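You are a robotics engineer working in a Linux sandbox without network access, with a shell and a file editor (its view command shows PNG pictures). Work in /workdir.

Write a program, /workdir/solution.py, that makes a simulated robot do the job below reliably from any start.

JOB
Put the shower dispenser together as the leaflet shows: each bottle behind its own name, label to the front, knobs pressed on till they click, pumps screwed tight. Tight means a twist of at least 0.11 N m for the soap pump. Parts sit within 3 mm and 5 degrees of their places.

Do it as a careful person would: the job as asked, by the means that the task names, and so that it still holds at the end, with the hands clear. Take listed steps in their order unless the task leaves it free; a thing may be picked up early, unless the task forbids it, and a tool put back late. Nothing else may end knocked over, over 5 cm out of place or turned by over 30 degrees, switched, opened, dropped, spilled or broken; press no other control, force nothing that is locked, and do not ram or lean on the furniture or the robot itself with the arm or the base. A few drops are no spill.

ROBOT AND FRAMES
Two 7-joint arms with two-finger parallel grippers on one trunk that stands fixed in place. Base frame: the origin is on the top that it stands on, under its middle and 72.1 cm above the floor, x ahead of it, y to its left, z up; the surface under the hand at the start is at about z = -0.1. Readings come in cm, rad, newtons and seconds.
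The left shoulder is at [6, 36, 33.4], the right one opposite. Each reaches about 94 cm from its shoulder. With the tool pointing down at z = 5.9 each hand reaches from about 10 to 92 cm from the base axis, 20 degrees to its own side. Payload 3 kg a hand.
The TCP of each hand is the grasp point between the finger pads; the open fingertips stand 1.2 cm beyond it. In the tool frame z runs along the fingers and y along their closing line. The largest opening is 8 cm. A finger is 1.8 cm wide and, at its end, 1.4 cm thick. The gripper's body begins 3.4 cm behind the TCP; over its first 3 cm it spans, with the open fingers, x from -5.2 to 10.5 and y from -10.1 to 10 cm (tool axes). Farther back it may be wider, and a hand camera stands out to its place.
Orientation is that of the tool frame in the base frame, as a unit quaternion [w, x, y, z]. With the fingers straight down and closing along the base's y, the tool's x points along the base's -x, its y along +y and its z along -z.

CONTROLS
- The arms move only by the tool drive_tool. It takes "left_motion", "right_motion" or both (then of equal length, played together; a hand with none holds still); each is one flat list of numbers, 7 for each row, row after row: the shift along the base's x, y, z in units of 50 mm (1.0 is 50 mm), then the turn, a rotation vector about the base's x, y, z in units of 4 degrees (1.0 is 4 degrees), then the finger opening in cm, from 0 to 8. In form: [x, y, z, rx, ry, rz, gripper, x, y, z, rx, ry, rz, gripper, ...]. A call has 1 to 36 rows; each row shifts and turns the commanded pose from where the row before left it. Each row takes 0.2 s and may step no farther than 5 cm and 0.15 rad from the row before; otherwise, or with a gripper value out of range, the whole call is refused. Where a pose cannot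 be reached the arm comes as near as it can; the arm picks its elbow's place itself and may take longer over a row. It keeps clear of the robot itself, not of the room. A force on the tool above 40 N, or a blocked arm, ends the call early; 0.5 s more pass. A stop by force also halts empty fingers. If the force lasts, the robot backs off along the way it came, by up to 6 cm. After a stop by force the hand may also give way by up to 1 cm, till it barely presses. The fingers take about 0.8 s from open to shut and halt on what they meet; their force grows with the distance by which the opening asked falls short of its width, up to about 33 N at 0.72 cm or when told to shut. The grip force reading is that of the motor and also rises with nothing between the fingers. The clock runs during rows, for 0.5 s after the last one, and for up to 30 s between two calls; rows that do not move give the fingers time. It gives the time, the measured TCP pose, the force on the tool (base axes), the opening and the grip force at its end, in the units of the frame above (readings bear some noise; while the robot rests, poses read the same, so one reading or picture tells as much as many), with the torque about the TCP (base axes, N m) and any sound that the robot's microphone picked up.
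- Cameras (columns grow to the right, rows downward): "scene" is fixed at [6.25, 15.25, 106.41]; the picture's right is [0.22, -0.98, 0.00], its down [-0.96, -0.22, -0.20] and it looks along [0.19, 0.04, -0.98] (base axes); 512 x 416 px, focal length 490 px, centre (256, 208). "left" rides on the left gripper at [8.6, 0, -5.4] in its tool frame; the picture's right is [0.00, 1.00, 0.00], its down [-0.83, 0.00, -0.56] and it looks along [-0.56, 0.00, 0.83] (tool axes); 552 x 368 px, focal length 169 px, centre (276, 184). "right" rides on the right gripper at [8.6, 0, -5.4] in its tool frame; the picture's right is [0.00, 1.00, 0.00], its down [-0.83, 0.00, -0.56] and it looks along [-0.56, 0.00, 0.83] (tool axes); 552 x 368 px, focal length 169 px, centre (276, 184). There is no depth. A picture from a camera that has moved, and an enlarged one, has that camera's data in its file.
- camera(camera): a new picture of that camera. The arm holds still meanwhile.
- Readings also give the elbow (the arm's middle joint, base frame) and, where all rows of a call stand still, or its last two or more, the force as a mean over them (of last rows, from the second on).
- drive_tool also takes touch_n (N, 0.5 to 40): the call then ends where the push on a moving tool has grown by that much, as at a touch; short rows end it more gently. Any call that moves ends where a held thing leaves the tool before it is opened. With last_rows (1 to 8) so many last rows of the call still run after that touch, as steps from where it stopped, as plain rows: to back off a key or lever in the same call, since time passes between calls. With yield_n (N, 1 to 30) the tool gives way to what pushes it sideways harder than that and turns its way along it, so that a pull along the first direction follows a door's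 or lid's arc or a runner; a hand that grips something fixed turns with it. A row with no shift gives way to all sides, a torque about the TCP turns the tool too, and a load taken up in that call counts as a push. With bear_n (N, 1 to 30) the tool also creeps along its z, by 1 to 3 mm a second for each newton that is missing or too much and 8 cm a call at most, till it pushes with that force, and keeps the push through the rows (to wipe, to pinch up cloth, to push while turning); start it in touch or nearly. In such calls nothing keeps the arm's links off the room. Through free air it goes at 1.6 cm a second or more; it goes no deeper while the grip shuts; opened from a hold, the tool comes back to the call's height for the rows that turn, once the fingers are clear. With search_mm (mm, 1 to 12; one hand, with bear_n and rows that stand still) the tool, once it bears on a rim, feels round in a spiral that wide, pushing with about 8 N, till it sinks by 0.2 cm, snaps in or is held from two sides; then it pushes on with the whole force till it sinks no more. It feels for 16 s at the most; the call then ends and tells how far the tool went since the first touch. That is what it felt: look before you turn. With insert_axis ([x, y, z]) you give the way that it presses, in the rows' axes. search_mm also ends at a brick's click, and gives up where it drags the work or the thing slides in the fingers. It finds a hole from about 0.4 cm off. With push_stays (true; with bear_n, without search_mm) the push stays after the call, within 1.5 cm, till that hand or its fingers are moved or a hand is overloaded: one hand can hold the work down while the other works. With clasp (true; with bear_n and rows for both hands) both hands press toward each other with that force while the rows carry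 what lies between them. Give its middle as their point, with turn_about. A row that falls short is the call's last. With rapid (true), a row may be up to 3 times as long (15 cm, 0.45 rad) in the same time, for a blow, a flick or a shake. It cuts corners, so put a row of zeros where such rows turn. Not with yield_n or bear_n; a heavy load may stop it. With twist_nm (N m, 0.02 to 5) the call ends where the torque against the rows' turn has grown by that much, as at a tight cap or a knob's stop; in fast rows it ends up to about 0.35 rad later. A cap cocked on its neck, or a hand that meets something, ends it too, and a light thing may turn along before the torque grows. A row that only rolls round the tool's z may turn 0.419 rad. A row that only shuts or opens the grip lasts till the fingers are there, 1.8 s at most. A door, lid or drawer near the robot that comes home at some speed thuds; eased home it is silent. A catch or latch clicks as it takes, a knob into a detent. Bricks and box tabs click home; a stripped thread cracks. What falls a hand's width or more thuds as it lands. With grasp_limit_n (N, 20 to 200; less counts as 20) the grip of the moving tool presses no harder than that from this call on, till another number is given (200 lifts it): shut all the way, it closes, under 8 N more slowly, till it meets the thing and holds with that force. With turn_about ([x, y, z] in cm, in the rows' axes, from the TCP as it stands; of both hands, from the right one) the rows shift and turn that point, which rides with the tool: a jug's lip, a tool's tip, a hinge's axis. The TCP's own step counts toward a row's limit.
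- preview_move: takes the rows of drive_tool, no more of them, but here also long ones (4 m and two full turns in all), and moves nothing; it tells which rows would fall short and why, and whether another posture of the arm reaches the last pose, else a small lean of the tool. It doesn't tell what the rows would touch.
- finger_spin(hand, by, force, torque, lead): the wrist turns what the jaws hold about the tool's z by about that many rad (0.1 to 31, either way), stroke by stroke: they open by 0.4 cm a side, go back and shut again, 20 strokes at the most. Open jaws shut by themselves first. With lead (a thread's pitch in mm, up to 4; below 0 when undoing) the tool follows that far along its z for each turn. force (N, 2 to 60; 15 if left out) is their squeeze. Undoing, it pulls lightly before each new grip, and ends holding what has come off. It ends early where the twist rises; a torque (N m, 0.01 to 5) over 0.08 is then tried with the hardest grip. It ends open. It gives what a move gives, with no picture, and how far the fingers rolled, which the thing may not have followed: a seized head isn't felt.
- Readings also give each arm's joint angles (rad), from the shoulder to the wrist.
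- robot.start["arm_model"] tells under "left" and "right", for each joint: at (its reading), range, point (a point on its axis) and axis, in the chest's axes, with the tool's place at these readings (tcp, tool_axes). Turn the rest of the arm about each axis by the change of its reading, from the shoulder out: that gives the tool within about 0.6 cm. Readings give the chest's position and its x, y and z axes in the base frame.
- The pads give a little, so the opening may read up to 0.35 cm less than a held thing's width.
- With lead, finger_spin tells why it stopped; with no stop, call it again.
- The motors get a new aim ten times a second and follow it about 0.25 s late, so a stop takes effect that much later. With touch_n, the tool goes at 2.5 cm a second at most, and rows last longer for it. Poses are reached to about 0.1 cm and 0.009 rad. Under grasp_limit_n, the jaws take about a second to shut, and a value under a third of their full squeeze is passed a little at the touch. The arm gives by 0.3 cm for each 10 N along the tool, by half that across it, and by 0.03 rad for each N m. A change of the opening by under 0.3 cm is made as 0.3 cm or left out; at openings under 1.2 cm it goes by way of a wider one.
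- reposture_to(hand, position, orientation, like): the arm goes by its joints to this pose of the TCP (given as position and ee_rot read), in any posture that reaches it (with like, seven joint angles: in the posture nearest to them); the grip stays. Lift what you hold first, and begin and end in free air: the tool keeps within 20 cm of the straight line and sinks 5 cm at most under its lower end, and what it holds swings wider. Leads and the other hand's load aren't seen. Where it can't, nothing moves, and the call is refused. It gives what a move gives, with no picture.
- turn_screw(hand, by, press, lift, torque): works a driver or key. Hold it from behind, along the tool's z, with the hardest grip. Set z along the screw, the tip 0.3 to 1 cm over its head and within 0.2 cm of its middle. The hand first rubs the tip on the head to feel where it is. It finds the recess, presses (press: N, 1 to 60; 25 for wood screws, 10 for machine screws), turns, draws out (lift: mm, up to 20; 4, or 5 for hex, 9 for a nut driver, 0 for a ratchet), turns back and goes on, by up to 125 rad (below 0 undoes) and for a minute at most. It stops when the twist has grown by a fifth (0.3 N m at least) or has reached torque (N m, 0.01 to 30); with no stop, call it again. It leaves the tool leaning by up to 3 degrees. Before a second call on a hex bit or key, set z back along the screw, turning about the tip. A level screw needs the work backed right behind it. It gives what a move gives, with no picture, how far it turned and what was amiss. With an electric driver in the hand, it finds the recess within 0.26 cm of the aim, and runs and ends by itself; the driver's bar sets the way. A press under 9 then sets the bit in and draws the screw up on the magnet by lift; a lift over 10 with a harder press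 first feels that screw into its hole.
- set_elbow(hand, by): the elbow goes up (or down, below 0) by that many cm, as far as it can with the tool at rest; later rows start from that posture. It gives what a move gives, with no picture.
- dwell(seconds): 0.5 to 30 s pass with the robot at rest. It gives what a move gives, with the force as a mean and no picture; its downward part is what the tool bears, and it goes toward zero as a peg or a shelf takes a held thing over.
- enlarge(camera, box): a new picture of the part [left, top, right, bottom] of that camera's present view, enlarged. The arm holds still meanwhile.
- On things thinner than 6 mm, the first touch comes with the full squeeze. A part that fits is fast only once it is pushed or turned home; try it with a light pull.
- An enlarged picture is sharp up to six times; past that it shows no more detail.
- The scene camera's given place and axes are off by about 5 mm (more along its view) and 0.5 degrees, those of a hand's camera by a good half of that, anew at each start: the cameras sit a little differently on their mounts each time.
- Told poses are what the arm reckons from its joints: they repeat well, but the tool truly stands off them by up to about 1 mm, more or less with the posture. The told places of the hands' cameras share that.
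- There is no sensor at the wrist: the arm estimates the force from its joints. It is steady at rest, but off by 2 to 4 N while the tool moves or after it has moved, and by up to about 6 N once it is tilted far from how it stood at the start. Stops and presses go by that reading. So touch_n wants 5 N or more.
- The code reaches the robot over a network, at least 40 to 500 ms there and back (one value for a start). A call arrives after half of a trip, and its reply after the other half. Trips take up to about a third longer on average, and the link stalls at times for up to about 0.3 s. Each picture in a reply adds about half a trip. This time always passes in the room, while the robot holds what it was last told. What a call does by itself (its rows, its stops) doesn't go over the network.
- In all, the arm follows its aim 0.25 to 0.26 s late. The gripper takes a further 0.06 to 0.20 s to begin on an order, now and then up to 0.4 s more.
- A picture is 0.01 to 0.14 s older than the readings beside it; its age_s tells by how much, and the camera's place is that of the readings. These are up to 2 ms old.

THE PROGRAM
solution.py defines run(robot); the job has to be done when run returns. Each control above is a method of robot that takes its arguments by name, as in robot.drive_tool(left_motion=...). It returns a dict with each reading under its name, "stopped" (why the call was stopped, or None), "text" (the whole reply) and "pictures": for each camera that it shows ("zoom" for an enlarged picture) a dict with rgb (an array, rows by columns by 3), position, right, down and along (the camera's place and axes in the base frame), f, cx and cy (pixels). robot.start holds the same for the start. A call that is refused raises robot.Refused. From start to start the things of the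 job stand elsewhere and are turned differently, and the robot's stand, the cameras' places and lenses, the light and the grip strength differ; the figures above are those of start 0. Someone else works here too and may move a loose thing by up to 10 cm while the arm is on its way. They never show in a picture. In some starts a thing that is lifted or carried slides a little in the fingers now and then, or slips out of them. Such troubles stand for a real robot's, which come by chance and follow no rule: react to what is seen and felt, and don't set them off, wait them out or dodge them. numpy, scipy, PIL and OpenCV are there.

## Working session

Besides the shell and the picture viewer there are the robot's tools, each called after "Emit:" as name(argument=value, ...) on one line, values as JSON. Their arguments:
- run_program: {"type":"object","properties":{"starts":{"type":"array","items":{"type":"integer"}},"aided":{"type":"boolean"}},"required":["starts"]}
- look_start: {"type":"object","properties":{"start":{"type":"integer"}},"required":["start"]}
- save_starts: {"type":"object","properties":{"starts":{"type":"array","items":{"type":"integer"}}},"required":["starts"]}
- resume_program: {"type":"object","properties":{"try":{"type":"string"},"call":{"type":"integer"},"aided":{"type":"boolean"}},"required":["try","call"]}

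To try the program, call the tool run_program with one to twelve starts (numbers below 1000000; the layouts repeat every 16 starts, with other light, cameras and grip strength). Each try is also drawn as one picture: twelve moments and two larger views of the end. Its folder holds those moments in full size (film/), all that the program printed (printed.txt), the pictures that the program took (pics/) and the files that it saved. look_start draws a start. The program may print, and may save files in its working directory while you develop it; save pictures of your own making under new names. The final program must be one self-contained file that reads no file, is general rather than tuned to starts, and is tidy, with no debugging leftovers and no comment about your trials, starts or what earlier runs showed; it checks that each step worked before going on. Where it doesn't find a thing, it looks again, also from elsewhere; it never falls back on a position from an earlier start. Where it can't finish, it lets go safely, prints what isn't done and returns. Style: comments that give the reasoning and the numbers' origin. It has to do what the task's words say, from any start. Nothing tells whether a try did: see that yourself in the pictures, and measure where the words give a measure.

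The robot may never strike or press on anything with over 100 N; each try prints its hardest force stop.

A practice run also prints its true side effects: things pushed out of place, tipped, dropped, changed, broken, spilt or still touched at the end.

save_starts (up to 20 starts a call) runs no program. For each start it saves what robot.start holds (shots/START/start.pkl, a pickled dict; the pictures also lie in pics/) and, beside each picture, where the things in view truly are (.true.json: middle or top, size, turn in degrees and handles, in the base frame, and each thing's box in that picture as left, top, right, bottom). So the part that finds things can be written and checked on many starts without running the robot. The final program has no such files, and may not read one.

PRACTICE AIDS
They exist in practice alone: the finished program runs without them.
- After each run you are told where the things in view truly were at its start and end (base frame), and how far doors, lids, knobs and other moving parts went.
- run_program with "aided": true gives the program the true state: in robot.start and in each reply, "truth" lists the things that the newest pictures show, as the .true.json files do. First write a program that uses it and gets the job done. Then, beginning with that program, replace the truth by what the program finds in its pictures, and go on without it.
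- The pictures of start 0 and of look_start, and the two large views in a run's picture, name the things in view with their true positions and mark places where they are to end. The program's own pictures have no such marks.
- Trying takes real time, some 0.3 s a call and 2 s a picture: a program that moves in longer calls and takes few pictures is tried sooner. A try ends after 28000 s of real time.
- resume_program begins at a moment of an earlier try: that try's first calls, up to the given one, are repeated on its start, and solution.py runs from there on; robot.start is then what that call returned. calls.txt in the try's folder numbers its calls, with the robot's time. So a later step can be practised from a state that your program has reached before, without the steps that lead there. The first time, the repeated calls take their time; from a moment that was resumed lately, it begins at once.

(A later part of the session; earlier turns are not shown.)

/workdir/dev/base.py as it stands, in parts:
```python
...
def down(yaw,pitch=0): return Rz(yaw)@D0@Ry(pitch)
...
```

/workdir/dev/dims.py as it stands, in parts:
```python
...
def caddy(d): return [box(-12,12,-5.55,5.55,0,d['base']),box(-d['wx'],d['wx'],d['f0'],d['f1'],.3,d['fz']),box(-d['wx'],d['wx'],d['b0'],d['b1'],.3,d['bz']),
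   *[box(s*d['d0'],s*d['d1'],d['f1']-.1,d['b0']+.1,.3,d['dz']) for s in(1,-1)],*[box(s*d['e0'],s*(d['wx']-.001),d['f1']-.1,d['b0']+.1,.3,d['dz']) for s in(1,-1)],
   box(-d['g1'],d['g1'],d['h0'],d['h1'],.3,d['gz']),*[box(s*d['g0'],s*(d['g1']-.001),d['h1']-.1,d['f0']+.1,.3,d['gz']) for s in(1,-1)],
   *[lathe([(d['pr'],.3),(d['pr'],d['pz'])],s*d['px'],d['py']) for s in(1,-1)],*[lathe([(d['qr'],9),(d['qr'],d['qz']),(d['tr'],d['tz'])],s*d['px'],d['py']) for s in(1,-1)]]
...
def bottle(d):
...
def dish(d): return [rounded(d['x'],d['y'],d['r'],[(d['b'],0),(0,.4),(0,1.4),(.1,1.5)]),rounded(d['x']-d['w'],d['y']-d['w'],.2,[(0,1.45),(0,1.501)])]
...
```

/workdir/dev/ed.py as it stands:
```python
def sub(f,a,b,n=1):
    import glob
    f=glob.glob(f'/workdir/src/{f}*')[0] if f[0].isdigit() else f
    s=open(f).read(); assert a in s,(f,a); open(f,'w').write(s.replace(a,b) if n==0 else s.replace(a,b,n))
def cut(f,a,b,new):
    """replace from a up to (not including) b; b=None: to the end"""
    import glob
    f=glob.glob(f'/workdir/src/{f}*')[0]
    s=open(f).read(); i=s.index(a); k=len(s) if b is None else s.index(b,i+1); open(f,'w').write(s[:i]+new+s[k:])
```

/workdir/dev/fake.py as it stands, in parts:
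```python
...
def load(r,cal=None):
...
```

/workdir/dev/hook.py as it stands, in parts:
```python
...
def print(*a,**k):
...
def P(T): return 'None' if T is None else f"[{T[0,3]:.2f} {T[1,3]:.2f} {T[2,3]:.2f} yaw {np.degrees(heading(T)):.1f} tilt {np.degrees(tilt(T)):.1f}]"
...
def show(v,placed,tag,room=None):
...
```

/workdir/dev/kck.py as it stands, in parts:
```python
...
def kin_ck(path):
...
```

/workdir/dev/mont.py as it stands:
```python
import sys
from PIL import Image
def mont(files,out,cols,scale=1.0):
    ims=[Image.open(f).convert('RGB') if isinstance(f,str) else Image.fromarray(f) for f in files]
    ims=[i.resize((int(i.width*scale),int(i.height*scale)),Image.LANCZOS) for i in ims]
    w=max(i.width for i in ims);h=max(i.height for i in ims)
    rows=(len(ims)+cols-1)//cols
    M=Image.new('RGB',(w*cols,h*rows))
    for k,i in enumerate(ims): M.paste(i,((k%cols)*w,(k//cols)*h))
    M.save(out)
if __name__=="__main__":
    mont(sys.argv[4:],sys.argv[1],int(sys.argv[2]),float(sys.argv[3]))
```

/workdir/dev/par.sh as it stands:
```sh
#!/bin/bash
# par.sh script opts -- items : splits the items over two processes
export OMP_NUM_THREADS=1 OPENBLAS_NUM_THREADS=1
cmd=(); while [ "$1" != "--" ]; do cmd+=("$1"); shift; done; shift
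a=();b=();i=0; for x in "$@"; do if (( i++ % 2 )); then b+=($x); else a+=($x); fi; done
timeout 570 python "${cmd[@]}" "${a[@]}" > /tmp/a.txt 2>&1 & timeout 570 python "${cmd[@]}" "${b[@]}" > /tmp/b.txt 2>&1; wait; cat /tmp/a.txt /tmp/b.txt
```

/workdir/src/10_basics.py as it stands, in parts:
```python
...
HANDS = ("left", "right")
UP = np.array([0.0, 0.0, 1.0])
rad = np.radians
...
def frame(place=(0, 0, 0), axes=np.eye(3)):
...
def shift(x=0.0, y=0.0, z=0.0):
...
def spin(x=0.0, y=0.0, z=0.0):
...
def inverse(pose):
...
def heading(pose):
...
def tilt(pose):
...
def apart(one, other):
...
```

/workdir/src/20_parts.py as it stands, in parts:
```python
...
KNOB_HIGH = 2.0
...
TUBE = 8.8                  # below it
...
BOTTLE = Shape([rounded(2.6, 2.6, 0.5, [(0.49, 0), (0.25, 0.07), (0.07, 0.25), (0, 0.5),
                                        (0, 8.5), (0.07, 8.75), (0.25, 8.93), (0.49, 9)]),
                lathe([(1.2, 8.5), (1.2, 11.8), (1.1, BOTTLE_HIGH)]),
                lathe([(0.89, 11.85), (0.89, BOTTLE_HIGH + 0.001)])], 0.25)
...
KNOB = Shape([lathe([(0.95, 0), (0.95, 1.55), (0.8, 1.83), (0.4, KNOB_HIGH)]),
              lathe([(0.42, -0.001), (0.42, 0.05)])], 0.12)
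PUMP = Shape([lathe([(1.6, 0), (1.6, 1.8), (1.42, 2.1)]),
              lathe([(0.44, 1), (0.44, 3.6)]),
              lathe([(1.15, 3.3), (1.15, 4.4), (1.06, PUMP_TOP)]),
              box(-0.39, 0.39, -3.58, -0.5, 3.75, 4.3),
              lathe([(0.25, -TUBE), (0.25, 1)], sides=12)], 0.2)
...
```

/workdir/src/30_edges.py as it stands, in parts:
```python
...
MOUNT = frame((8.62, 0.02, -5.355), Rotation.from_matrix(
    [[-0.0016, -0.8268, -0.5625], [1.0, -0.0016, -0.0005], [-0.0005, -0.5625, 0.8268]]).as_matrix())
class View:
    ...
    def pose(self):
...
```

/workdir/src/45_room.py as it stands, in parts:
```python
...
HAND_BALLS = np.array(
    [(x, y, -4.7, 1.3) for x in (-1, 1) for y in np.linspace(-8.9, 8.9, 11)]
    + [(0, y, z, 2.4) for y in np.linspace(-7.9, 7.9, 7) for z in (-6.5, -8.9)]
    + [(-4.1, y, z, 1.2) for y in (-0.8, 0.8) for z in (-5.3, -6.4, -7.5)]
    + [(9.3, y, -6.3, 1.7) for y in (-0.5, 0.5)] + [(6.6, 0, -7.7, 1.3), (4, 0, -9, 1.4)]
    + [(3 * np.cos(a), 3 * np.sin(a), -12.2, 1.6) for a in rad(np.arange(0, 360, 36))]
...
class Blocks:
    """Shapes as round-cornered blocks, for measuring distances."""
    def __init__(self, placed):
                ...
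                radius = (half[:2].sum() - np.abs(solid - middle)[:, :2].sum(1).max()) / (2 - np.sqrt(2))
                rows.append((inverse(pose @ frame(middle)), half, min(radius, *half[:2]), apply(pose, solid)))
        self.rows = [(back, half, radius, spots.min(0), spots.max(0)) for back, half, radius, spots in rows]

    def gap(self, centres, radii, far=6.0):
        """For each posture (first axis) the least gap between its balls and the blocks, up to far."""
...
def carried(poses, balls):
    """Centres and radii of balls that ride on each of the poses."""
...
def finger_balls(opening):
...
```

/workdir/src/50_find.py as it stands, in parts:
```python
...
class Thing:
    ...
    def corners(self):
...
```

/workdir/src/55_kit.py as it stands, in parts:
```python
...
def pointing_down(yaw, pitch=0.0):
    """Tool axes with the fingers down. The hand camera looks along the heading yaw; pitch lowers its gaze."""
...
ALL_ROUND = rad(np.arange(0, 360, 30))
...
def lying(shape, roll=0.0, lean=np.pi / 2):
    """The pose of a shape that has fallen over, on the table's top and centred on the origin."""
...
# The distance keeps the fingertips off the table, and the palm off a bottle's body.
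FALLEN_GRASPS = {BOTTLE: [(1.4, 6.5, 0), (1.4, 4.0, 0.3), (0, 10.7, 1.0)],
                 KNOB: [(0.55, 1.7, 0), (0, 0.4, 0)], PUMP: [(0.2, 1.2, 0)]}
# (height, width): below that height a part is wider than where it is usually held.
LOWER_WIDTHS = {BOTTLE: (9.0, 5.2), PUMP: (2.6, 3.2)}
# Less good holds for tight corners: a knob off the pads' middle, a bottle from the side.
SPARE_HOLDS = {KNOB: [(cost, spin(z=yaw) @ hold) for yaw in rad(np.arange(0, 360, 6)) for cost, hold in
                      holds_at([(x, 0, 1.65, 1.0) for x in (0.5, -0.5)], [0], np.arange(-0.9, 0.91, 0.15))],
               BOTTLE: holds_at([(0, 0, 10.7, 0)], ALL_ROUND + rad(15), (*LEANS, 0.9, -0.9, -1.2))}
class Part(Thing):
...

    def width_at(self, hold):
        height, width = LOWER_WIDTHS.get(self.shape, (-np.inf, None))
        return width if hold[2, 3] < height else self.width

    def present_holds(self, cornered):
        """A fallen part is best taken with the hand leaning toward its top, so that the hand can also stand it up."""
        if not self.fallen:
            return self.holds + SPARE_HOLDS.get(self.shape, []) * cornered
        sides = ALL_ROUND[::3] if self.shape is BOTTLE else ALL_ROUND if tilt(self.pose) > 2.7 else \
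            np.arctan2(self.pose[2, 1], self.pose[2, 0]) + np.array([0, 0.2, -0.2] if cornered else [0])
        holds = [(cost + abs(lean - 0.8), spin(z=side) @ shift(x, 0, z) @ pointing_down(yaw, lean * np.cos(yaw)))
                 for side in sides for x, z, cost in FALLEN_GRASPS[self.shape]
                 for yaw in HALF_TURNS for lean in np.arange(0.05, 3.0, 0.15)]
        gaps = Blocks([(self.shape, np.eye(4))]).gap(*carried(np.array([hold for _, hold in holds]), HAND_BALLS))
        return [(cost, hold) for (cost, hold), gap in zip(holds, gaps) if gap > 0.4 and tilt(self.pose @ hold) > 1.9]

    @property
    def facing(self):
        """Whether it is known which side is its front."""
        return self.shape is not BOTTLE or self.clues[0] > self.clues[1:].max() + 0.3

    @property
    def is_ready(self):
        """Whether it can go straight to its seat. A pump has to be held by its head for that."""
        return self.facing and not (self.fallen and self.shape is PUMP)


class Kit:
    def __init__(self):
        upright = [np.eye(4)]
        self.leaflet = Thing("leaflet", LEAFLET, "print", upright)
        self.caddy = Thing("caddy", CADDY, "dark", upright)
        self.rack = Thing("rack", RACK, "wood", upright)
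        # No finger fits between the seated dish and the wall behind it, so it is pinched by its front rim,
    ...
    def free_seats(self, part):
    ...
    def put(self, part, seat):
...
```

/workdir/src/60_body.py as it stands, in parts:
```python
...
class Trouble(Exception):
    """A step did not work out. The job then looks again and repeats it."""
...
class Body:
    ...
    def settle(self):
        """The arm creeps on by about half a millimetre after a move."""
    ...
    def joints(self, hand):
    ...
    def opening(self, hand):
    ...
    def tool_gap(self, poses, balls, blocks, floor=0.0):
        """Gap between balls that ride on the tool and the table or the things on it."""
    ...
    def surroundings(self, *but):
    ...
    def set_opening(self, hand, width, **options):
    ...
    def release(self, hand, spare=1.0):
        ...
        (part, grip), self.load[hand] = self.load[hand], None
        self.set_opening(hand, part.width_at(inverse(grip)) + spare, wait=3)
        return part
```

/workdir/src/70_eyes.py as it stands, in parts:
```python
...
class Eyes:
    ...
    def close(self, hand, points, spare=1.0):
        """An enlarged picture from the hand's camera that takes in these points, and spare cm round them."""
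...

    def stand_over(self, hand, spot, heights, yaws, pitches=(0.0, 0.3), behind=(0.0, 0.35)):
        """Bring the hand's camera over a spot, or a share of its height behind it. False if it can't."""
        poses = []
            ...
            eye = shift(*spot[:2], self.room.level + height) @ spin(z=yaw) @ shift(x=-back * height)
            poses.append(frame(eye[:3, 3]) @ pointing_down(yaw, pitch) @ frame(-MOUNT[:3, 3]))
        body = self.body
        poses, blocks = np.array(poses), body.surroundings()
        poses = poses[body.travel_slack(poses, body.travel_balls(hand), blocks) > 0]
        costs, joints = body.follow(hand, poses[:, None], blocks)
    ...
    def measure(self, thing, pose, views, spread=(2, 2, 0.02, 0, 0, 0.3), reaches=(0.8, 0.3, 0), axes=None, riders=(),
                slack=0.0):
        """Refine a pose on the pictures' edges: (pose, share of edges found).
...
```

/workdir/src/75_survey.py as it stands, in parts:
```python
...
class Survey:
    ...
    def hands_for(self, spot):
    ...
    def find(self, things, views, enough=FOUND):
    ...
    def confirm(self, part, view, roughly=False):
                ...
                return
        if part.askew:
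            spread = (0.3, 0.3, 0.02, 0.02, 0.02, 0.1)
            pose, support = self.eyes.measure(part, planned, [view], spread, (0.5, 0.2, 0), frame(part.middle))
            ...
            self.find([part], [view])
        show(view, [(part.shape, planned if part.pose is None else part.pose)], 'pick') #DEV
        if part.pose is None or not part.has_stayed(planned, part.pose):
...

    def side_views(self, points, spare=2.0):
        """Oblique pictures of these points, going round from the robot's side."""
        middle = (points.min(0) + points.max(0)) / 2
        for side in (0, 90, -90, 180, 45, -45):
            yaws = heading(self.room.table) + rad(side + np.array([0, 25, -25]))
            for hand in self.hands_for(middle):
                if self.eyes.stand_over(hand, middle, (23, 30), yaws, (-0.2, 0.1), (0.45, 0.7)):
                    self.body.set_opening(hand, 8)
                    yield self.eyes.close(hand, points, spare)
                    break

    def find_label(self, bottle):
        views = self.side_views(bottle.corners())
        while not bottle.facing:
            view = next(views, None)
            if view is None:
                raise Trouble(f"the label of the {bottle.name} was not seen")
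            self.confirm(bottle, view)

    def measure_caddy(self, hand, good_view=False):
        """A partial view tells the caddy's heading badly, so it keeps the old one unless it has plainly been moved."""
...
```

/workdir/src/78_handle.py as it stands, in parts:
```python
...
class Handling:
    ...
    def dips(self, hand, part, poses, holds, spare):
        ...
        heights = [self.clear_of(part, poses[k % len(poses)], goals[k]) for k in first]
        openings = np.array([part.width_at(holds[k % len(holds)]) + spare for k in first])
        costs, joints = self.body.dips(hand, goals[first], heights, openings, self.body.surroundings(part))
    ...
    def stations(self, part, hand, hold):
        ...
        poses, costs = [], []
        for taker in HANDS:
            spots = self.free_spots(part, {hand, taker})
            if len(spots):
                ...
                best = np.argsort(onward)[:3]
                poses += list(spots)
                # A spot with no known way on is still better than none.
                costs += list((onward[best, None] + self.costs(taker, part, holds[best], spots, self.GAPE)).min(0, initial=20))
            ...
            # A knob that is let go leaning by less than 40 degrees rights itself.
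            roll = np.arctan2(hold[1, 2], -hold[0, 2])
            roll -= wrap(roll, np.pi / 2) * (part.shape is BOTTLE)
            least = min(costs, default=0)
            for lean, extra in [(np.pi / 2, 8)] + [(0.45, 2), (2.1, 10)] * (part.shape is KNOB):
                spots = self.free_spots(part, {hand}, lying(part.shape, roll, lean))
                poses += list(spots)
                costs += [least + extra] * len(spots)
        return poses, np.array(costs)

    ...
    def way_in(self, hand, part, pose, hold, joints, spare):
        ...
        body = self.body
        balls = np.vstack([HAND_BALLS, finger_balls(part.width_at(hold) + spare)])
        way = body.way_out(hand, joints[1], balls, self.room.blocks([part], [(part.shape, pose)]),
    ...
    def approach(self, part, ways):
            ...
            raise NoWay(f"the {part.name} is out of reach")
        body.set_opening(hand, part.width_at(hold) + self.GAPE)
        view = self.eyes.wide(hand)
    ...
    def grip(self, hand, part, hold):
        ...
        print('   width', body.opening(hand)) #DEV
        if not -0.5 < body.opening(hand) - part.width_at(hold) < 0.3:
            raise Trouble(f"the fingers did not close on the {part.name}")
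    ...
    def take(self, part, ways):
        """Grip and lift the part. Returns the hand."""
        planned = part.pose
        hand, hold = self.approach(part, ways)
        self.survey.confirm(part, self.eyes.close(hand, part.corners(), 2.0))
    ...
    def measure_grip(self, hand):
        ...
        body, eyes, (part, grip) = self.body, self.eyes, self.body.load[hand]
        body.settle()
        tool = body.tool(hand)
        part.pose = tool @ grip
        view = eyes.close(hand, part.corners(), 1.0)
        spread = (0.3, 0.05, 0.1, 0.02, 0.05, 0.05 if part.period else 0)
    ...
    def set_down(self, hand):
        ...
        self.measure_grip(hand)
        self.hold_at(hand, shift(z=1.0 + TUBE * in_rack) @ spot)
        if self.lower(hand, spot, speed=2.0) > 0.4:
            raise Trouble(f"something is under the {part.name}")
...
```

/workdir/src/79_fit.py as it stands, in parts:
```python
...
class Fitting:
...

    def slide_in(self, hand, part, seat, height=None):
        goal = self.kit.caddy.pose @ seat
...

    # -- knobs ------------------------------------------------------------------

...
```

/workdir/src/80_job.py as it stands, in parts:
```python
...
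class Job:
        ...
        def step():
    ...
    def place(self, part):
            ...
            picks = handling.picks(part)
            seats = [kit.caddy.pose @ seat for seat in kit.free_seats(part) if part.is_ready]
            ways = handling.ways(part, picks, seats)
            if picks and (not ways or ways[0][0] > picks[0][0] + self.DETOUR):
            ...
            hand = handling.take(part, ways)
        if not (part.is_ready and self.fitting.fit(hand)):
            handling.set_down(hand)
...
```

View /tmp/m.png

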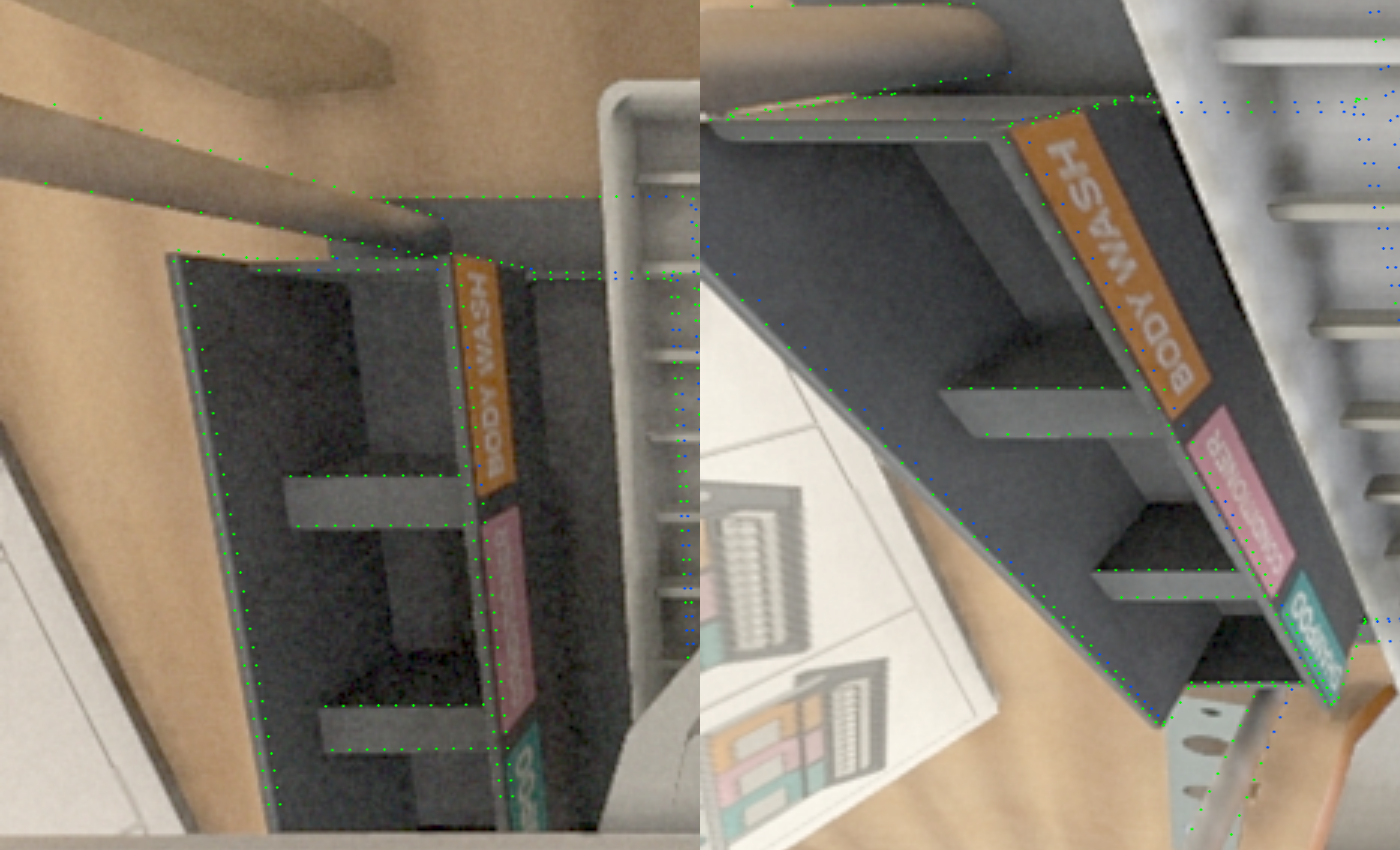

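```bash
cd /workdir; grep -n "force" runs/031_start19/trace.txt | grep -v "touch\|mean" | cut -c1-330 | head -5; grep -n "40" runs/031_start19/trace.txt | grep "stopped" | grep -v "touch_n" | cut -c1-400 | head -3;  f=$(ls runs/031_start11/v*exam.jpg | tail -3 | head -1); n=$(basename $f | cut -c2-4); g=$(ls runs/031_start11/v$(printf %03d $((10#$n-1)))*); echo $g; python dev/mont.py /tmp/m.png 3 0.8 $g $(ls runs/031_start11/v*exam.jpg | tail -2) $(ls runs/031_start4/v*exam.jpg | tail -3); tail -42 runs/031_start4/log.txt | head -8 | cut -c1-150; grep -h "^find.*pump" runs/031_*/log.txt | awk '{printf "%s ", $4}'
```

```text
106:91 154.4 drive_tool {'right_motion': ([0.0, 0.0, 0.0, 0.0, 0.0, 0.0], 4, 0.0), 'bear_n': 10.0, 'search_mm': 4.0, 'insert_axis': [0.0, 0.0, -1.0]} -> [34.18, -24.47, 2.28] F [-1.1, -1.7, 0.1] M [0.07, -0.32, 0.07] w 0.23 24.3 the right tool went since the first touch: [-0.32, 0.31, 0.02] | stopped in row 4 (right hand): the force on the tool passed its limit at 40 N (the readings are from after
runs/031_start11/v052_pick.jpg
RELAY
conditioner bottle: the conditioner bottle is out of reach
TROUBLE at call 164
checkpoint t164 call 164
RELAY
conditioner bottle: the conditioner bottle is out of reach
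TROUBLE at call 164
checkpoint t164 call 164
0.63 0.57 0.57 0.73 0.74 0.74 0.57 0.51 0.46 0.71 0.71 0.72 0.58 0.55 0.47 0.03 0.51 0.72 0.71 0.57 0.53 0.49 0.74 0.76 0.73 0.56 0.53 0.53 0.72 0.72 0.69 0.6 0.57 0.58 0.73 0.73 0.73 0.55 0.56 0.48 0.71 0.71 0.71 0.58 0.49 0.48 0.54 0.53 0.51 0.75 0.74 0.74 0.55 0.54 0.54 0.74 0.73 0.73 0.5 0.51 0.52 0.72 0.73 0.7 0.64 0.61 0.57 
```

View /tmp/m.png

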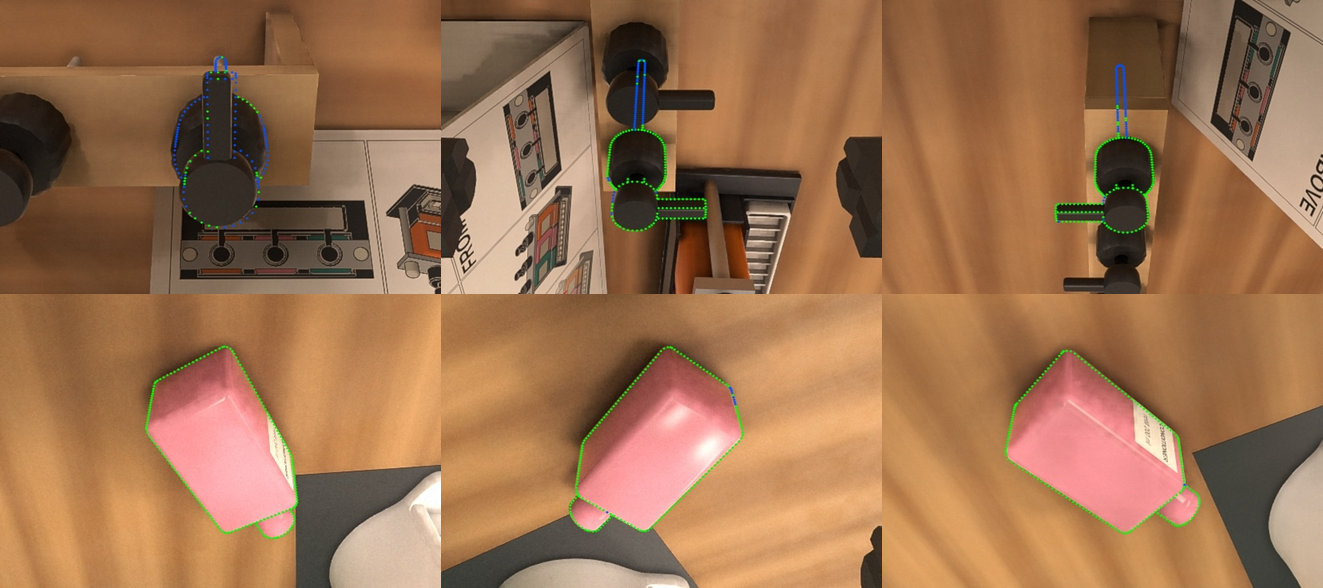

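```bash
cd /workdir; grep -l FELT runs/0{1,2,3}*/log.txt runs/0*/printed.txt 2>/dev/null | tr '\n' ' '; echo; for k in "knob" "pump" "bottle" "bar"; do echo == $k; awk -v k=$k '/^take/{on=($0~k)} on&&/lowered/&&/True/{printf "%s %s %s|", $2,$3,$4}' runs/031_*/log.txt | tr -d '[' | cut -c1-700; echo; done; cd dev; timeout 300 python kck.py ../runs/031_start4/ck_t164.pkl 2 | cut -c1-150 | head; grep examined ../runs/031_start4/log.txt
```

```text
runs/025_start2/log.txt runs/025_start3/log.txt runs/027_start0/log.txt runs/027_start13/log.txt runs/028_start15/log.txt runs/031_start10/log.txt runs/031_start11/log.txt runs/031_start19/log.txt 
== knob
0.04 -0.04 0.32|-0.12 -0.02 0.18|-0.04 0.07 0.18|0.00 0.08 0.29|-0.02 0.02 0.22|0.10 -0.03 1.45|-0.06 -0.06 0.53|-0.06 -0.01 0.24|-0.11 -0.04 0.31|0.06 -0.07 0.12|0.01 0.03 0.27|0.06 -0.00 0.31|-0.02 0.02 0.23|-0.07 -0.00 0.31|0.02 -0.03 0.25|0.03 -0.04 0.11|-0.09 0.04 0.26|-0.06 -0.04 0.31|0.01 0.04 0.24|-0.14 -0.04 0.27|

== pump
0.03 0.00 -0.01|0.04 0.10 -0.04|-0.05 0.09 -0.03|0.05 0.04 -0.02|-0.01 0.16 -0.04|-0.04 0.09 -0.03|-0.05 0.05 -0.02|-0.04 0.07 -0.07|-0.01 0.11 -0.04|0.00 0.12 -0.04|0.00 0.05 -0.03|-0.05 0.05 0.02|-0.06 -0.02 0.02|-0.02 0.03 -0.00|-0.03 0.07 0.02|-0.04 0.06 0.00|-0.05 0.06 -0.03|-0.09 0.10 0.01|-0.05 0.04 -0.00|-0.04 0.08 -0.03|-0.06 0.06 -0.00|-0.02 0.03 -0.08|0.04 0.04 -0.07|-0.07 0.07 -0.05|-0.08 -0.01 0.00|-0.05 0.11 0.01|-0.02 0.14 -0.02|0.03 -0.00 0.01|-0.03 0.08 -0.02|-0.02 0.03 -0.06|

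== bottle
-0.04 -0.02 -0.13|0.09 0.02 -0.04|-0.09 0.11 0.03|-0.03 -0.09 -0.20|-0.01 0.02 -0.04|0.09 -0.03 -0.04|-0.00 0.07 -0.09|0.06 0.05 -0.07|-0.06 -0.01 -0.09|-0.05 0.06 -0.05|0.01 0.08 0.01|-0.00 -0.00 -0.15|0.06 0.05 -0.11|0.01 0.05 0.01|-0.08 -0.03 0.03|-0.07 0.05 -0.08|0.06 -0.09 -0.07|0.00 0.02 -0.02|0.02 -0.00 -0.11|0.01 0.02 -0.01|0.01 0.02 -0.04|0.08 -0.00 -0.07|0.06 0.03 -0.09|0.00 0.04 -0.07|0.05 -0.00 -0.09|-0.01 0.01 -0.08|0.01 0.02 -0.02|0.04 -0.04 -0.09|0.01 0.07 -0.12|0.05 0.09 -0.11|-0.01 -0.07 -0.04|0.04 -0.04 -0.02|-0.05 0.05 -0.16|

== bar
-0.01 0.08 -0.03|0.01 0.03 -0.00|-0.03 -0.03 -0.01|-0.03 -0.02 -0.01|-0.01 0.02 0.04|0.08 0.04 0.09|-0.02 -0.04 0.04|0.03 -0.00 0.02|-0.00 0.02 0.04|-0.03 -0.03 0.03|

RELAY
conditioner bottle: the conditioner bottle is out of reach
TROUBLE at call 1
RELAY
conditioner bottle: the conditioner bottle is out of reach
TROUBLE at call 1
RELAY
conditioner bottle: the conditioner bottle is out of reach
TROUBLE at call 1
False 13.355112552642822 240.72 MB
examined conditioner bottle 0.76 [21.87 17.21 2.63 yaw 23.4 tilt 90.0]
```

```bash
cd /workdir; for r in 025_start2 025_start3 027_start0 027_start13 028_start15 031_start11; do echo == $r; awk '/^take/{t=$2" "$3} /lowered/{l=$0} /FELT/{print t, l, $0}' runs/$r/log.txt | cut -c1-170; done; grep -A8 FELT runs/031_start11/log.txt | cut -c1-120
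```

```text
== 025_start2
knob left    lowered [0.07 0.06 1.34 yaw 0.2 tilt 0.3] [ 0.1 -0.2 -1.5] True    FELT [-0.09 0.04 0.50 yaw 0.1 tilt 0.2]
== 025_start3
drip dish    lowered [-0.03 -0.04 0.51 yaw -0.0 tilt 0.2] [-1.7 -0.3  1.2] True    FELT [-0.06 0.10 0.01 yaw -0.0 tilt 0.1]
== 027_start0
knob right    lowered [-0.06 0.08 1.38 yaw -0.1 tilt 0.3] [0.6 0.1 0.2] True    FELT [-0.19 0.01 0.26 yaw -0.1 tilt 0.1]
== 027_start13
locking bar    lowered [-0.01 0.02 2.81 yaw 0.1 tilt 0.5] [ 1.6 -0.2 -0.1] True    FELT [0.15 0.01 2.01 yaw 0.3 tilt 5.9]
knob left    lowered [0.06 -0.08 1.44 yaw -0.1 tilt 0.3] [1.3 0.  3.6] True    FELT [-0.08 -0.00 0.54 yaw -0.1 tilt 0.7]
== 028_start15
drip dish    lowered [0.02 0.02 0.30 yaw -0.1 tilt 0.5] [-1.   1.4  1.6] True    FELT [0.02 -0.16 0.34 yaw -0.1 tilt 1.0]
drip dish    lowered [-0.02 -0.03 0.25 yaw -0.2 tilt 0.7] [-5.2 -0.8  3.4] True    FELT [0.25 -0.24 0.11 yaw 0.1 tilt 3.3]
second pump    lowered [0.09 0.12 1.13 yaw 0.1 tilt 0.4] [-1.2  0.3  1.1] True    FELT [0.08 0.01 -0.14 yaw 0.1 tilt 0.6]
== 031_start11
second knob    lowered [0.10 -0.03 1.45 yaw 0.0 tilt 0.2] [ 0.  -1.3  1.9] True    FELT [-0.16 0.15 0.28 yaw 0.0 tilt 0.3]
   FELT [-0.16 0.15 0.28 yaw 0.0 tilt 0.3]
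   press [ 36.64 -27.6   12.29] [-0.1  0.6  1.6] 
   press [ 36.65 -27.61  12.28] [-0.9  2.   4.4] 
   press [ 36.65 -27.6   12.27] [-1.3  2.9  6.4] 
   press [ 36.64 -27.6   12.25] [0.3 1.7 7.3] 
   press [ 36.68 -27.6   12.22] [-0.4  1.2  8.7] 
   press [ 36.7  -27.59  12.21] [-0.6  1.6 10.5] 
   press [ 36.64 -27.59  12.14] [-2.3  3.7 12.5] heard: snap
   eased [ 36.64 -27.59  12.14] [ 1.8 -2.6  4.5] heard: snap
```

```bash
cd /workdir; cat > /tmp/t.py <<'EOF'
import sys;sys.path.insert(0,'/workdir/dev')
from kck import *
j=kin_ck('runs/031_start4/ck_t164.pkl');H=j.handling;t=j.kit.parts[2];b=j.body
picks=H.picks(t);print(len(picks),t.fallen,t.facing)
for p in picks[:20]: print(round(p[0],2),p[1],P(p[2]),P(t.pose@p[2]))
poses,costs=H.stations(t,*picks[0][1:3]);print(len(poses),costs[-3:],P(poses[-1]))
g=np.array(poses[-3:])@picks[0][2];print([P(x) for x in g],b.tool_gap(g,HAND_BALLS,b.surroundings(t)),b.tool_gap(g,finger_balls(6),b.surroundings(t)))
EOF
python /tmp/t.py
```

```text
42 True True
1.14 right [1.40 0.00 6.50 yaw 180.0 tilt 82.6] [19.29 23.18 4.03 yaw -66.6 tilt 172.6]
1.19 right [1.40 0.00 6.50 yaw -0.0 tilt 91.2] [19.29 23.18 4.03 yaw -66.6 tilt 178.8]
1.29 right [1.40 0.00 4.00 yaw -0.0 tilt 91.2] [20.28 20.88 4.03 yaw -66.6 tilt 178.8]
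1.31 right [1.40 0.00 6.50 yaw 180.0 tilt 74.0] [19.29 23.18 4.03 yaw -66.6 tilt 164.0]
1.43 right [1.40 0.00 4.00 yaw 180.0 tilt 82.6] [20.28 20.88 4.03 yaw -66.6 tilt 172.6]
1.45 right [1.40 0.00 6.50 yaw 180.0 tilt 65.4] [19.29 23.18 4.03 yaw -66.6 tilt 155.4]
1.61 right [1.40 0.00 4.00 yaw 180.0 tilt 74.0] [20.28 20.88 4.03 yaw -66.6 tilt 164.0]
1.65 right [1.40 0.00 6.50 yaw 180.0 tilt 56.8] [19.29 23.18 4.03 yaw -66.6 tilt 146.8]
1.7 right [1.40 0.00 6.50 yaw 0.0 tilt 65.4] [19.29 23.18 4.03 yaw 113.4 tilt 155.4]
1.76 right [1.40 0.00 4.00 yaw 180.0 tilt 65.4] [20.28 20.88 4.03 yaw -66.6 tilt 155.4]
1.8 right [1.40 0.00 4.00 yaw 180.0 tilt 91.2] [20.28 20.88 4.03 yaw 113.4 tilt 178.8]
1.96 right [1.40 0.00 4.00 yaw 0.0 tilt 82.6] [20.28 20.88 4.03 yaw 113.4 tilt 172.6]
1.97 right [1.40 0.00 4.00 yaw 180.0 tilt 56.8] [20.28 20.88 4.03 yaw -66.6 tilt 146.8]
1.99 right [1.40 0.00 4.00 yaw 0.0 tilt 74.0] [20.28 20.88 4.03 yaw 113.4 tilt 164.0]
2.03 right [1.40 0.00 6.50 yaw 0.0 tilt 74.0] [19.29 23.18 4.03 yaw 113.4 tilt 164.0]
2.1 right [1.40 0.00 4.00 yaw 0.0 tilt 65.4] [20.28 20.88 4.03 yaw 113.4 tilt 155.4]
2.2 right [1.40 0.00 4.00 yaw -0.0 tilt 99.8] [20.28 20.88 4.03 yaw -66.6 tilt 170.2]
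2.38 right [1.40 0.00 6.50 yaw 0.0 tilt 82.6] [19.29 23.18 4.03 yaw 113.4 tilt 172.6]
2.41 right [1.40 0.00 4.00 yaw 0.0 tilt 56.8] [20.28 20.88 4.03 yaw 113.4 tilt 146.8]
2.61 right [1.40 0.00 4.00 yaw 180.0 tilt 99.8] [20.28 20.88 4.03 yaw 113.4 tilt 170.2]
180 [8.205 8.205 8.205] [22.01 30.69 2.73 yaw -93.2 tilt 90.0]
['[22.90 23.38 1.33 yaw 26.8 tilt 7.4]', '[22.38 23.96 1.33 yaw 56.8 tilt 7.4]', '[21.65 24.20 1.33 yaw 86.8 tilt 7.4]'] [-13.713 -13.713 -13.713] [-2.434 -2.434 -2.434]
```

```bash
cd /workdir/dev && python - <<'EOF'
from ed import *
cut('55','FALLEN_GRASPS = ','# Less good holds','''FALLEN_GRASPS = {BOTTLE: [(1.4, 6.5, 0), (1.4, 4.0, 0.3), (0, 10.7, 1.0)],
                 KNOB: [(0.55, 1.7, 0), (0.55, 1.0, 0.5), (0, 0.4, 0)],
                 PUMP: [(0.2, 1.2, 0), (0.4, -3.0, 3.0), (0.7, -6.0, 4.0)]}
# (height, width): below that height a part has another width than where it is usually held.
LOWER_WIDTHS = {BOTTLE: [(9.0, 5.2)], PUMP: [(-1.0, 0.5), (2.6, 3.2)]}
''')
cut('55','    def width_at','    @property\n    def facing','''    def width_at(self, hold):
        return next((width for height, width in LOWER_WIDTHS.get(self.shape, []) if hold[2, 3] < height), self.width)

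    def span_at(self, hold):
        """The room that it takes between fingers 2.2 cm wide, which is more if they cross it aslant."""
        skew = np.arcsin(min(abs(hold[2, 1]), 0.99))
        return round(min(self.width_at(hold) / np.cos(skew) + 2.2 * np.tan(skew), 2 * self.shape.radius), 1)

    def is_firm(self, hold):
        """Whether this hold is good for more than pulling the part out of a corner."""
        return abs(hold[2, 1]) < 0.2 and hold[2, 3] > -1

    def is_ready(self, hold):
        """Whether it can go straight to its seat like this. A pump has to be held by its head for that."""
        return self.facing and self.is_firm(hold) and not (self.fallen and self.shape is PUMP)

    def present_holds(self, cornered):
        """A fallen part is best taken with the hand leaning toward its top, so that the hand can also stand it up."""
        if not self.fallen:
            return self.holds + SPARE_HOLDS.get(self.shape, []) * cornered
        sides = ALL_ROUND[::3] if self.shape is BOTTLE else ALL_ROUND if tilt(self.pose) > 2.7 else \\
            np.arctan2(self.pose[2, 1], self.pose[2, 0]) + np.array([0, 0.3, -0.3] if cornered else [0])
        skews = rad(np.arange(-90, 90, 18)) if cornered and tilt(self.pose) < 2.7 else [0]
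        holds = [(cost + abs(lean - 0.8) + 4 * abs(skew) ** 0.3,
                  spin(z=side) @ shift(x, 0, z) @ spin(x=skew) @ pointing_down(yaw, lean * np.cos(yaw)))
                 for side in sides for x, z, cost in FALLEN_GRASPS[self.shape] for skew in skews
                 if not skew or (z == KNOB_HIGH / 2 if self.shape is KNOB else abs(skew) < 1)
                 for yaw in HALF_TURNS for lean in np.arange(0.05, 3.0, 0.3 if skew else 0.15)]
        gaps = Blocks([(self.shape, np.eye(4))]).gap(*carried(np.array([hold for _, hold in holds]), HAND_BALLS))
        return [(cost, hold) for (cost, hold), gap in zip(holds, gaps)
                if gap > 0.4 and tilt(self.pose @ hold) > 1.9 and self.span_at(hold) < 6.7]

''')
cut('55','''    @property
    def is_ready''','''class Kit''','\n')
sub('78','openings = np.array([part.width_at(','openings = np.array([part.span_at(')
sub('78','finger_balls(part.width_at(hold) + spare)','finger_balls(part.span_at(hold) + spare)')
sub('78','body.set_opening(hand, part.width_at(hold) + self.GAPE)','body.set_opening(hand, part.span_at(hold) + self.GAPE)')
sub('78','if not -0.5 < body.opening(hand) - part.width_at(hold) < 0.3:','if not 0.6 * part.width_at(hold) < body.opening(hand) < part.span_at(hold) + 0.3:')
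sub('60','self.set_opening(hand, part.width_at(inverse(grip)) + spare, wait=3)','self.set_opening(hand, max(part.span_at(inverse(grip)), self.opening(hand)) + spare, wait=3)')
sub('78','        for taker in HANDS:\n            spots','        for taker in HANDS if part.is_firm(hold) or not part.fallen else ():\n            spots')
cut('78','''            roll = np.arctan2(hold[1, 2]''','''                poses += list(spots)
                costs += [least''','''            least = min(costs, default=0)
            for lean, extra in [(np.pi / 2, 8)] + [(0.45, 2), (2.1, 10)] * (part.shape is KNOB):
                rests = [lying(part.shape, roll, lean) for roll in rad(np.arange(0, 360, 90 if part.shape is BOTTLE else 10))]
                rest = max(rests, key=lambda rest: np.min(HAND_BALLS[:, :3] @ (rest @ hold)[2, :3]))
                spots = self.free_spots(part, {hand}, rest)
''')
sub('78','''        body.settle()
        tool = body.tool(hand)
        part.pose = tool @ grip
''','''        if not part.is_firm(inverse(grip)):
            return
        body.settle()
        tool = body.tool(hand)
        part.pose = tool @ grip
''')
sub('78','''        if self.lower(hand, spot, speed=2.0) > 0.4:''','''        if self.lower(hand, spot, speed=2.0) > (0.4 if tilt(spot) < 0.1 else 1.5):''')
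sub('78','shift(z=1.0 + TUBE * in_rack) @ spot)','shift(z=1.0 + TUBE if in_rack else 2.0) @ spot)')
sub('80','''            seats = [kit.caddy.pose @ seat for seat in kit.free_seats(part) if part.is_ready]
            ways = handling.ways(part, picks, seats)''','''            seats = [kit.caddy.pose @ seat for seat in kit.free_seats(part)]
            ways = handling.ways(part, [pick for pick in picks if part.is_ready(pick[2])], seats)''')
sub('80','if not (part.is_ready and self.fitting.fit(hand)):','if not (part.is_ready(inverse(self.body.load[hand][1])) and self.fitting.fit(hand)):')
cut('75','    def find_label','    def measure_caddy','''    def find_label(self, bottle):
        """Go round the bottle until its front is known. In a corner that may fail; it is then moved into the open."""
        for view in () if bottle.facing else self.side_views(bottle.corners()):
            self.confirm(bottle, view)
            if bottle.facing:
                break

''')
cut('75','''        if part.askew:
            spread''','''        show(view, [(part.shape, planned if''','''        if not part.askew:
            self.find([part], [view])
        if part.askew or part.pose is None:
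            # Against other things its colour may not tell, but its edges still do.
            spread = (0.3, 0.3, 0.02, 0.02, 0.02, 0.1)
            pose, support = self.eyes.measure(part, planned, [view], spread, (0.5, 0.2, 0), planned @ frame(part.shape.middle, planned[:3, :3].T))
            print('   confirm', P(pose), round(support, 2)) #DEV
            part.pose = pose if support > self.SEEN else None
''')
sub('75','planned @ frame(part.shape.middle, planned[:3, :3].T))','frame(middle))')
sub('75','''        planned = part.pose
        if roughly:''','''        planned, middle = part.pose, part.middle
        if roughly:''')
cut('79','    def slide_in','    # -- knobs','''    def slide_in(self, hand, part, seat, height=None, forward=0.0):
        """Let the part down. Where it bears on a rim, lift it off and try a little to each side."""
        height = height or part.entry + 0.4
        for x, y in ((0, 0), (0, -0.13), (0, 0.13), (0.15, 0), (-0.15, 0)):
            goal = self.kit.caddy.pose @ shift(x, y - forward) @ seat
            self.handling.hold_at(hand, shift(z=height) @ goal)
            stop = self.handling.lower(hand, goal)
            if stop < self.HOME:
                return self.kit.put(part, seat)
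            print('   BESIDE') #DEV
            height = stop + 0.4
            self.body.step(hand, 0.4 * UP, speed=2.0)
        raise Trouble(f"the {part.name} did not go down into its place")

    def lay_in(self, hand, dish, seat):
        """The dish has 1 mm of play to the wall behind it, so it comes down farther out, to just over the lip.

        Its rounded bottom slides off the lip but not off the wall, so it is aimed at the front of that play."""
        out = self.kit.caddy.pose @ shift(y=-0.5) @ seat
        self.handling.hold_at(hand, shift(z=dish.entry + 0.4) @ out)
        if self.handling.lower(hand, shift(z=0.65) @ out, beyond=0) > 0.4:
            raise Trouble("the dish met something on its way down")
        self.slide_in(hand, dish, seat, 0.65, 0.08)

''')
sub('79','''Its rounded bottom slides off the lip but not off the wall, so it is aimed at the front of that play.''','''Its rounded bottom gives it more play at the low lip than at the wall, so it is aimed a little forward.''')
EOF
timeout 300 python kck.py ../runs/031_start4/ck_t164.pkl 2 | cut -c1-150 | head; ./par.sh kfall.py 1 -- 0 2 3 4
```

```text
RELAY
take conditioner bottle right 9.43 [1.40 0.00 6.50 yaw 180.0 tilt 82.6] [ 1.284  0.623  0.062  2.052  0.117  0.366 -0.754]
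   legs 3 drift [-0.002  0.     0.001  0.    -0.002 -0.     0.001]
   width 5.199999999999999
   legs 2 drift [ 0.012 -0.    -0.011 -0.     0.014  0.    -0.01 ] [ 1.283  0.511  0.023  2.143  0.045  0.362 -0.254]
   station [21.11 14.73 2.73 yaw -156.7 tilt 90.0]
   lowered [-0.50 -0.00 -0.01 yaw 0.0 tilt 0.0] [ 0.3  1.5 -0.6] False
0 FAIL [242 calls 37 swings 63s] 
   1 bo(26,65,90) l2.4
   5 kn(24,6,90) l1.1
   6 kn(39,-2,180) !FAILED ! second knob is out of reach ! second knob is out of reach ! second knob is out of reach ! second knob is out of reach ! second knob is out of reach
   7 pu(44,5,90) l17. r18. l19. n n n l9.2 l9.1 l8.9 r0.2
   9 pu(39,-3,90) r13. r2.1 r0.4
3 FAIL [160 calls 31 swings 63s] 
   1 bo(12,-15,90) l2.5
   5 kn(33,-47,180) r13. n n r1.1
   6 kn(41,-56,90) !FAILED ! second knob is out of reach ! second knob is out of reach ! second knob is out of reach ! second knob is out of reach ! second knob is out of reach
   7 pu(30,-44,90) l13. l8.7 r2.6 r0.3
   9 pu(49,-57,90) !FAILED !e third pump is out of reach !e third pump is out of reach !e third pump is out of reach !e third pump is out of reach !e third pump is out of reach
2 FAIL [183 calls 33 swings 51s] 
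   1 bo(26,5,90) l2.3
   5 kn(35,-45,90) r3.2
   6 kn(42,-48,90) !FAILED ! second knob is out of reach ! second knob is out of reach ! second knob is out of reach ! second knob is out of reach ! second knob is out of reach
   7 pu(41,-43,90) !FAILED r14. r9.3 r9.2 r9.0 r8.5
   9 pu(61,-56,90) r3.6 r0.3
4 FAIL [164 calls 36 swings 55s] 
   1 bo(34,10,90) r0.5 l0.1
   5 kn(25,-26,90) l1.5
   6 kn(26,-47,90) r6.8
   7 pu(36,-39,90) l13. l9.3 r0.9
   9 pu(46,-46,90) !FAILED !e third pump is out of reach !e third pump is out of reach !e third pump is out of reach !e third pump is out of reach !e third pump is out of reachTraceback (most recent call last):
  File "/workdir/dev/kck.py", line 13, in <module>
    print(j.assemble(t),time.time()-t0,resource.getrusage(resource.RUSAGE_SELF).ru_maxrss/1e3,'MB')
          ~~~~~~~~~~^^^
  File "/workdir/src/80_job.py", line 52, in assemble
    return self.insist(part.name, step, lambda: part.done, self.ATTEMPTS)
           ~~~~~~~~~~~^^^^^^^^^^^^^^^^^^^^^^^^^^^^^^^^^^^^^^^^^^^^^^^^^^^
  File "/workdir/src/80_job.py", line 32, in insist
    step()
    ~~~~^^
  File "/workdir/src/80_job.py", line 43, in step
    self.survey.locate(self.kit.caddy, part, *self.kit.bottles, *self.kit.pumps)
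    ~~~~~~~~~~~~~~~~~~^^^^^^^^^^^^^^^^^^^^^^^^^^^^^^^^^^^^^^^^^^^^^^^^^^^^^^^^^^
  File "/workdir/src/75_survey.py", line 82, in locate
    self.seek(thing, reviewing)
    ~~~~~~~~~^^^^^^^^^^^^^^^^^^
  File "/workdir/src/75_survey.py", line 90, in seek
    score, guess = self.eyes.search(thing, views, thing.rests)
                   ~~~~~~~~~~~~~~~~^^^^^^^^^^^^^^^^^^^^^^^^^^^
  File "/workdir/src/70_eyes.py", line 128, in search
    hidden = [self.hidden(view, thing) | self.misleading(view, thing) for view in views]
              ~~~~~~~~~~~^^^^^^^^^^^^^
  File "/workdir/src/70_eyes.py", line 117, in hidden
    return view.robot | covered(view, self.room.placed([thing, *thing.bearers]))
           ^^^^^^^^^^
AttributeError: 'NoneType' object has no attribute 'robot'
```

```bash
cd /workdir/dev && python - <<'EOF'
from ed import *
sub('55','cost + abs(lean - 0.8) + 4','cost + 2.5 * abs(lean - 0.8) + 4')
cut('75','    def side_views','    def find_label','''    def side_views(self, points, spare=2.0):
        """Oblique pictures of these points, going round from the robot's side; where it is cramped, from farther off."""
        middle, eyes = (points.min(0) + points.max(0)) / 2, []
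        for heights, behind in (((23, 30), (0.45, 0.7)), ((28, 36, 46), (0.2, 0.5, 0.9))):
            for side in (0, 90, -90, 180, 45, -45):
                yaws = heading(self.room.table) + rad(side + np.array([0, 25, -25]))
                for hand in self.hands_for(middle):
                    if self.eyes.stand_over(hand, middle, heights, yaws, (-0.2, 0.1), behind, eyes):
                        self.body.set_opening(hand, 8)
                        view = self.eyes.close(hand, points, spare)
                        eyes.append(view.pose)
                        yield view
                        break

''')
sub('70','behind=(0.0, 0.35)):','behind=(0.0, 0.35), used=()):')
sub('70','''            poses.append(frame(eye[:3, 3]) @ pointing_down(yaw, pitch) @ frame(-MOUNT[:3, 3]))
        body = self.body
        poses, blocks = np.array(poses), body.surroundings()
''','''            if all(apart(eye, earlier) > 0.4 * height for earlier in used):
                poses.append(frame(eye[:3, 3]) @ pointing_down(yaw, pitch) @ frame(-MOUNT[:3, 3]))
        body = self.body
        poses, blocks = np.reshape(poses, (-1, 4, 4)), body.surroundings()
''')
sub('70','''or a share of its height behind it. False if it can't."""''','''or a share of its height behind it, but not to a used place.

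        False if it can't."""''')
sub('75','middle, eyes = (','middle, used = (');sub('75','behind, eyes):','behind, used):');sub('75','eyes.append(view.pose)','used.append(view.pose)')
EOF
cd ..; cat > /tmp/t.py <<'EOF'
import sys;sys.path.insert(0,'/workdir/dev')
from kck import *
import types
j=kin_ck(sorted(glob.glob('runs/031_start9/ck_t*.pkl'))[0]);t=j.kit.parts[2];b=j.body
print(b.joints('left'),b.joints('right'))
j.eyes.close=lambda h,*a:types.SimpleNamespace(pose=b.tool(h)@MOUNT,h=h)
o=b.travel
def tr(*a):
    try: return o(*a)
    except NoWay as e: print('  ',e,a[1]);raise
b.travel=tr
t0=time.time()
for v in j.survey.side_views(t.corners()): print(v.h,v.pose[:3,3]-t.middle,time.time()-t0)
EOF
python /tmp/t.py; tail -42 runs/031_start9/log.txt | head -8
```

```text
[ 0.67  -0.129  0.026  1.838  0.007  1.436 -0.002] [ 0.937 -0.372  0.051  2.88  -0.07   0.82  -0.312]
   no clear way for the left arm [ 2.405 -0.639  0.019  2.83  -0.077  1.135 -3.52 ]
   no clear way for the left arm [ 2.576 -0.643 -0.449  2.993 -0.36   0.979 -3.071]
   no clear way for the left arm [ 2.488 -0.639 -0.482  2.987 -0.325  0.97  -2.858]
   no clear way for the left arm [ 2.37  -0.619  0.016  2.816 -0.068  1.133 -3.474]
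   no clear way for the left arm [ 2.702 -0.757 -0.441  2.996 -0.369  0.791 -3.28 ]
   no clear way for the left arm [ 2.717 -0.752 -0.152  2.896 -0.229  1.173 -3.605]
right [-15.843 -38.249  40.055] 19.802090883255005
right [ 12.449 -39.486  40.054] 19.975308895111084
   no clear way for the right arm [ 2.761  0.815 -1.057  1.529  0.547  1.321  2.037]
left [-6.918 21.934 40.052] 24.16552186012268
right [39.484 12.449 40.055] 24.997029542922974
left [-4.248 -8.161 40.055] 25.299187660217285
   no clear way for the right arm [2.282 0.072 0.021 1.825 0.099 1.213 1.877]
   no clear way for the right arm [ 2.25   0.077 -0.04   1.995 -0.211  1.128  1.915]
   no clear way for the right arm [ 0.358 -1.053  1.327  1.62   0.833  1.714  1.338]
   no clear way for the left arm [ 1.887 -0.136  0.604  1.933  0.024  1.514 -3.415]
   no clear way for the left arm [ 2.413 -0.435  0.013  2.734 -0.068  1.034 -3.427]
   no clear way for the left arm [ 2.51  -0.238  0.001  2.195  0.027  1.088 -3.391]
   caddy [0.05 0.12 -0.04 yaw 0.0 tilt 0.0] 0.72 [0.05 0.12 -0.04 yaw 0.0 tilt 0.0] 0.72
   seat shampoo bottle [-0.00 -0.08 -0.01 yaw 0.3 tilt 0.0] 0.83 [-0.06 -0.00 -0.12 yaw -0.0 tilt 0.0] 0.84
   label shampoo bottle [0. 1. 0. 0.] [1346.  958.    0.    0.] [ 1.   -1.   -0.98  0.  ]
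checkpoint 2 call 132
conditioner bottle: the label of the conditioner bottle was not seen
TROUBLE at call 132
checkpoint t132 call 132
conditioner bottle: the label of the conditioner bottle was not seen
```

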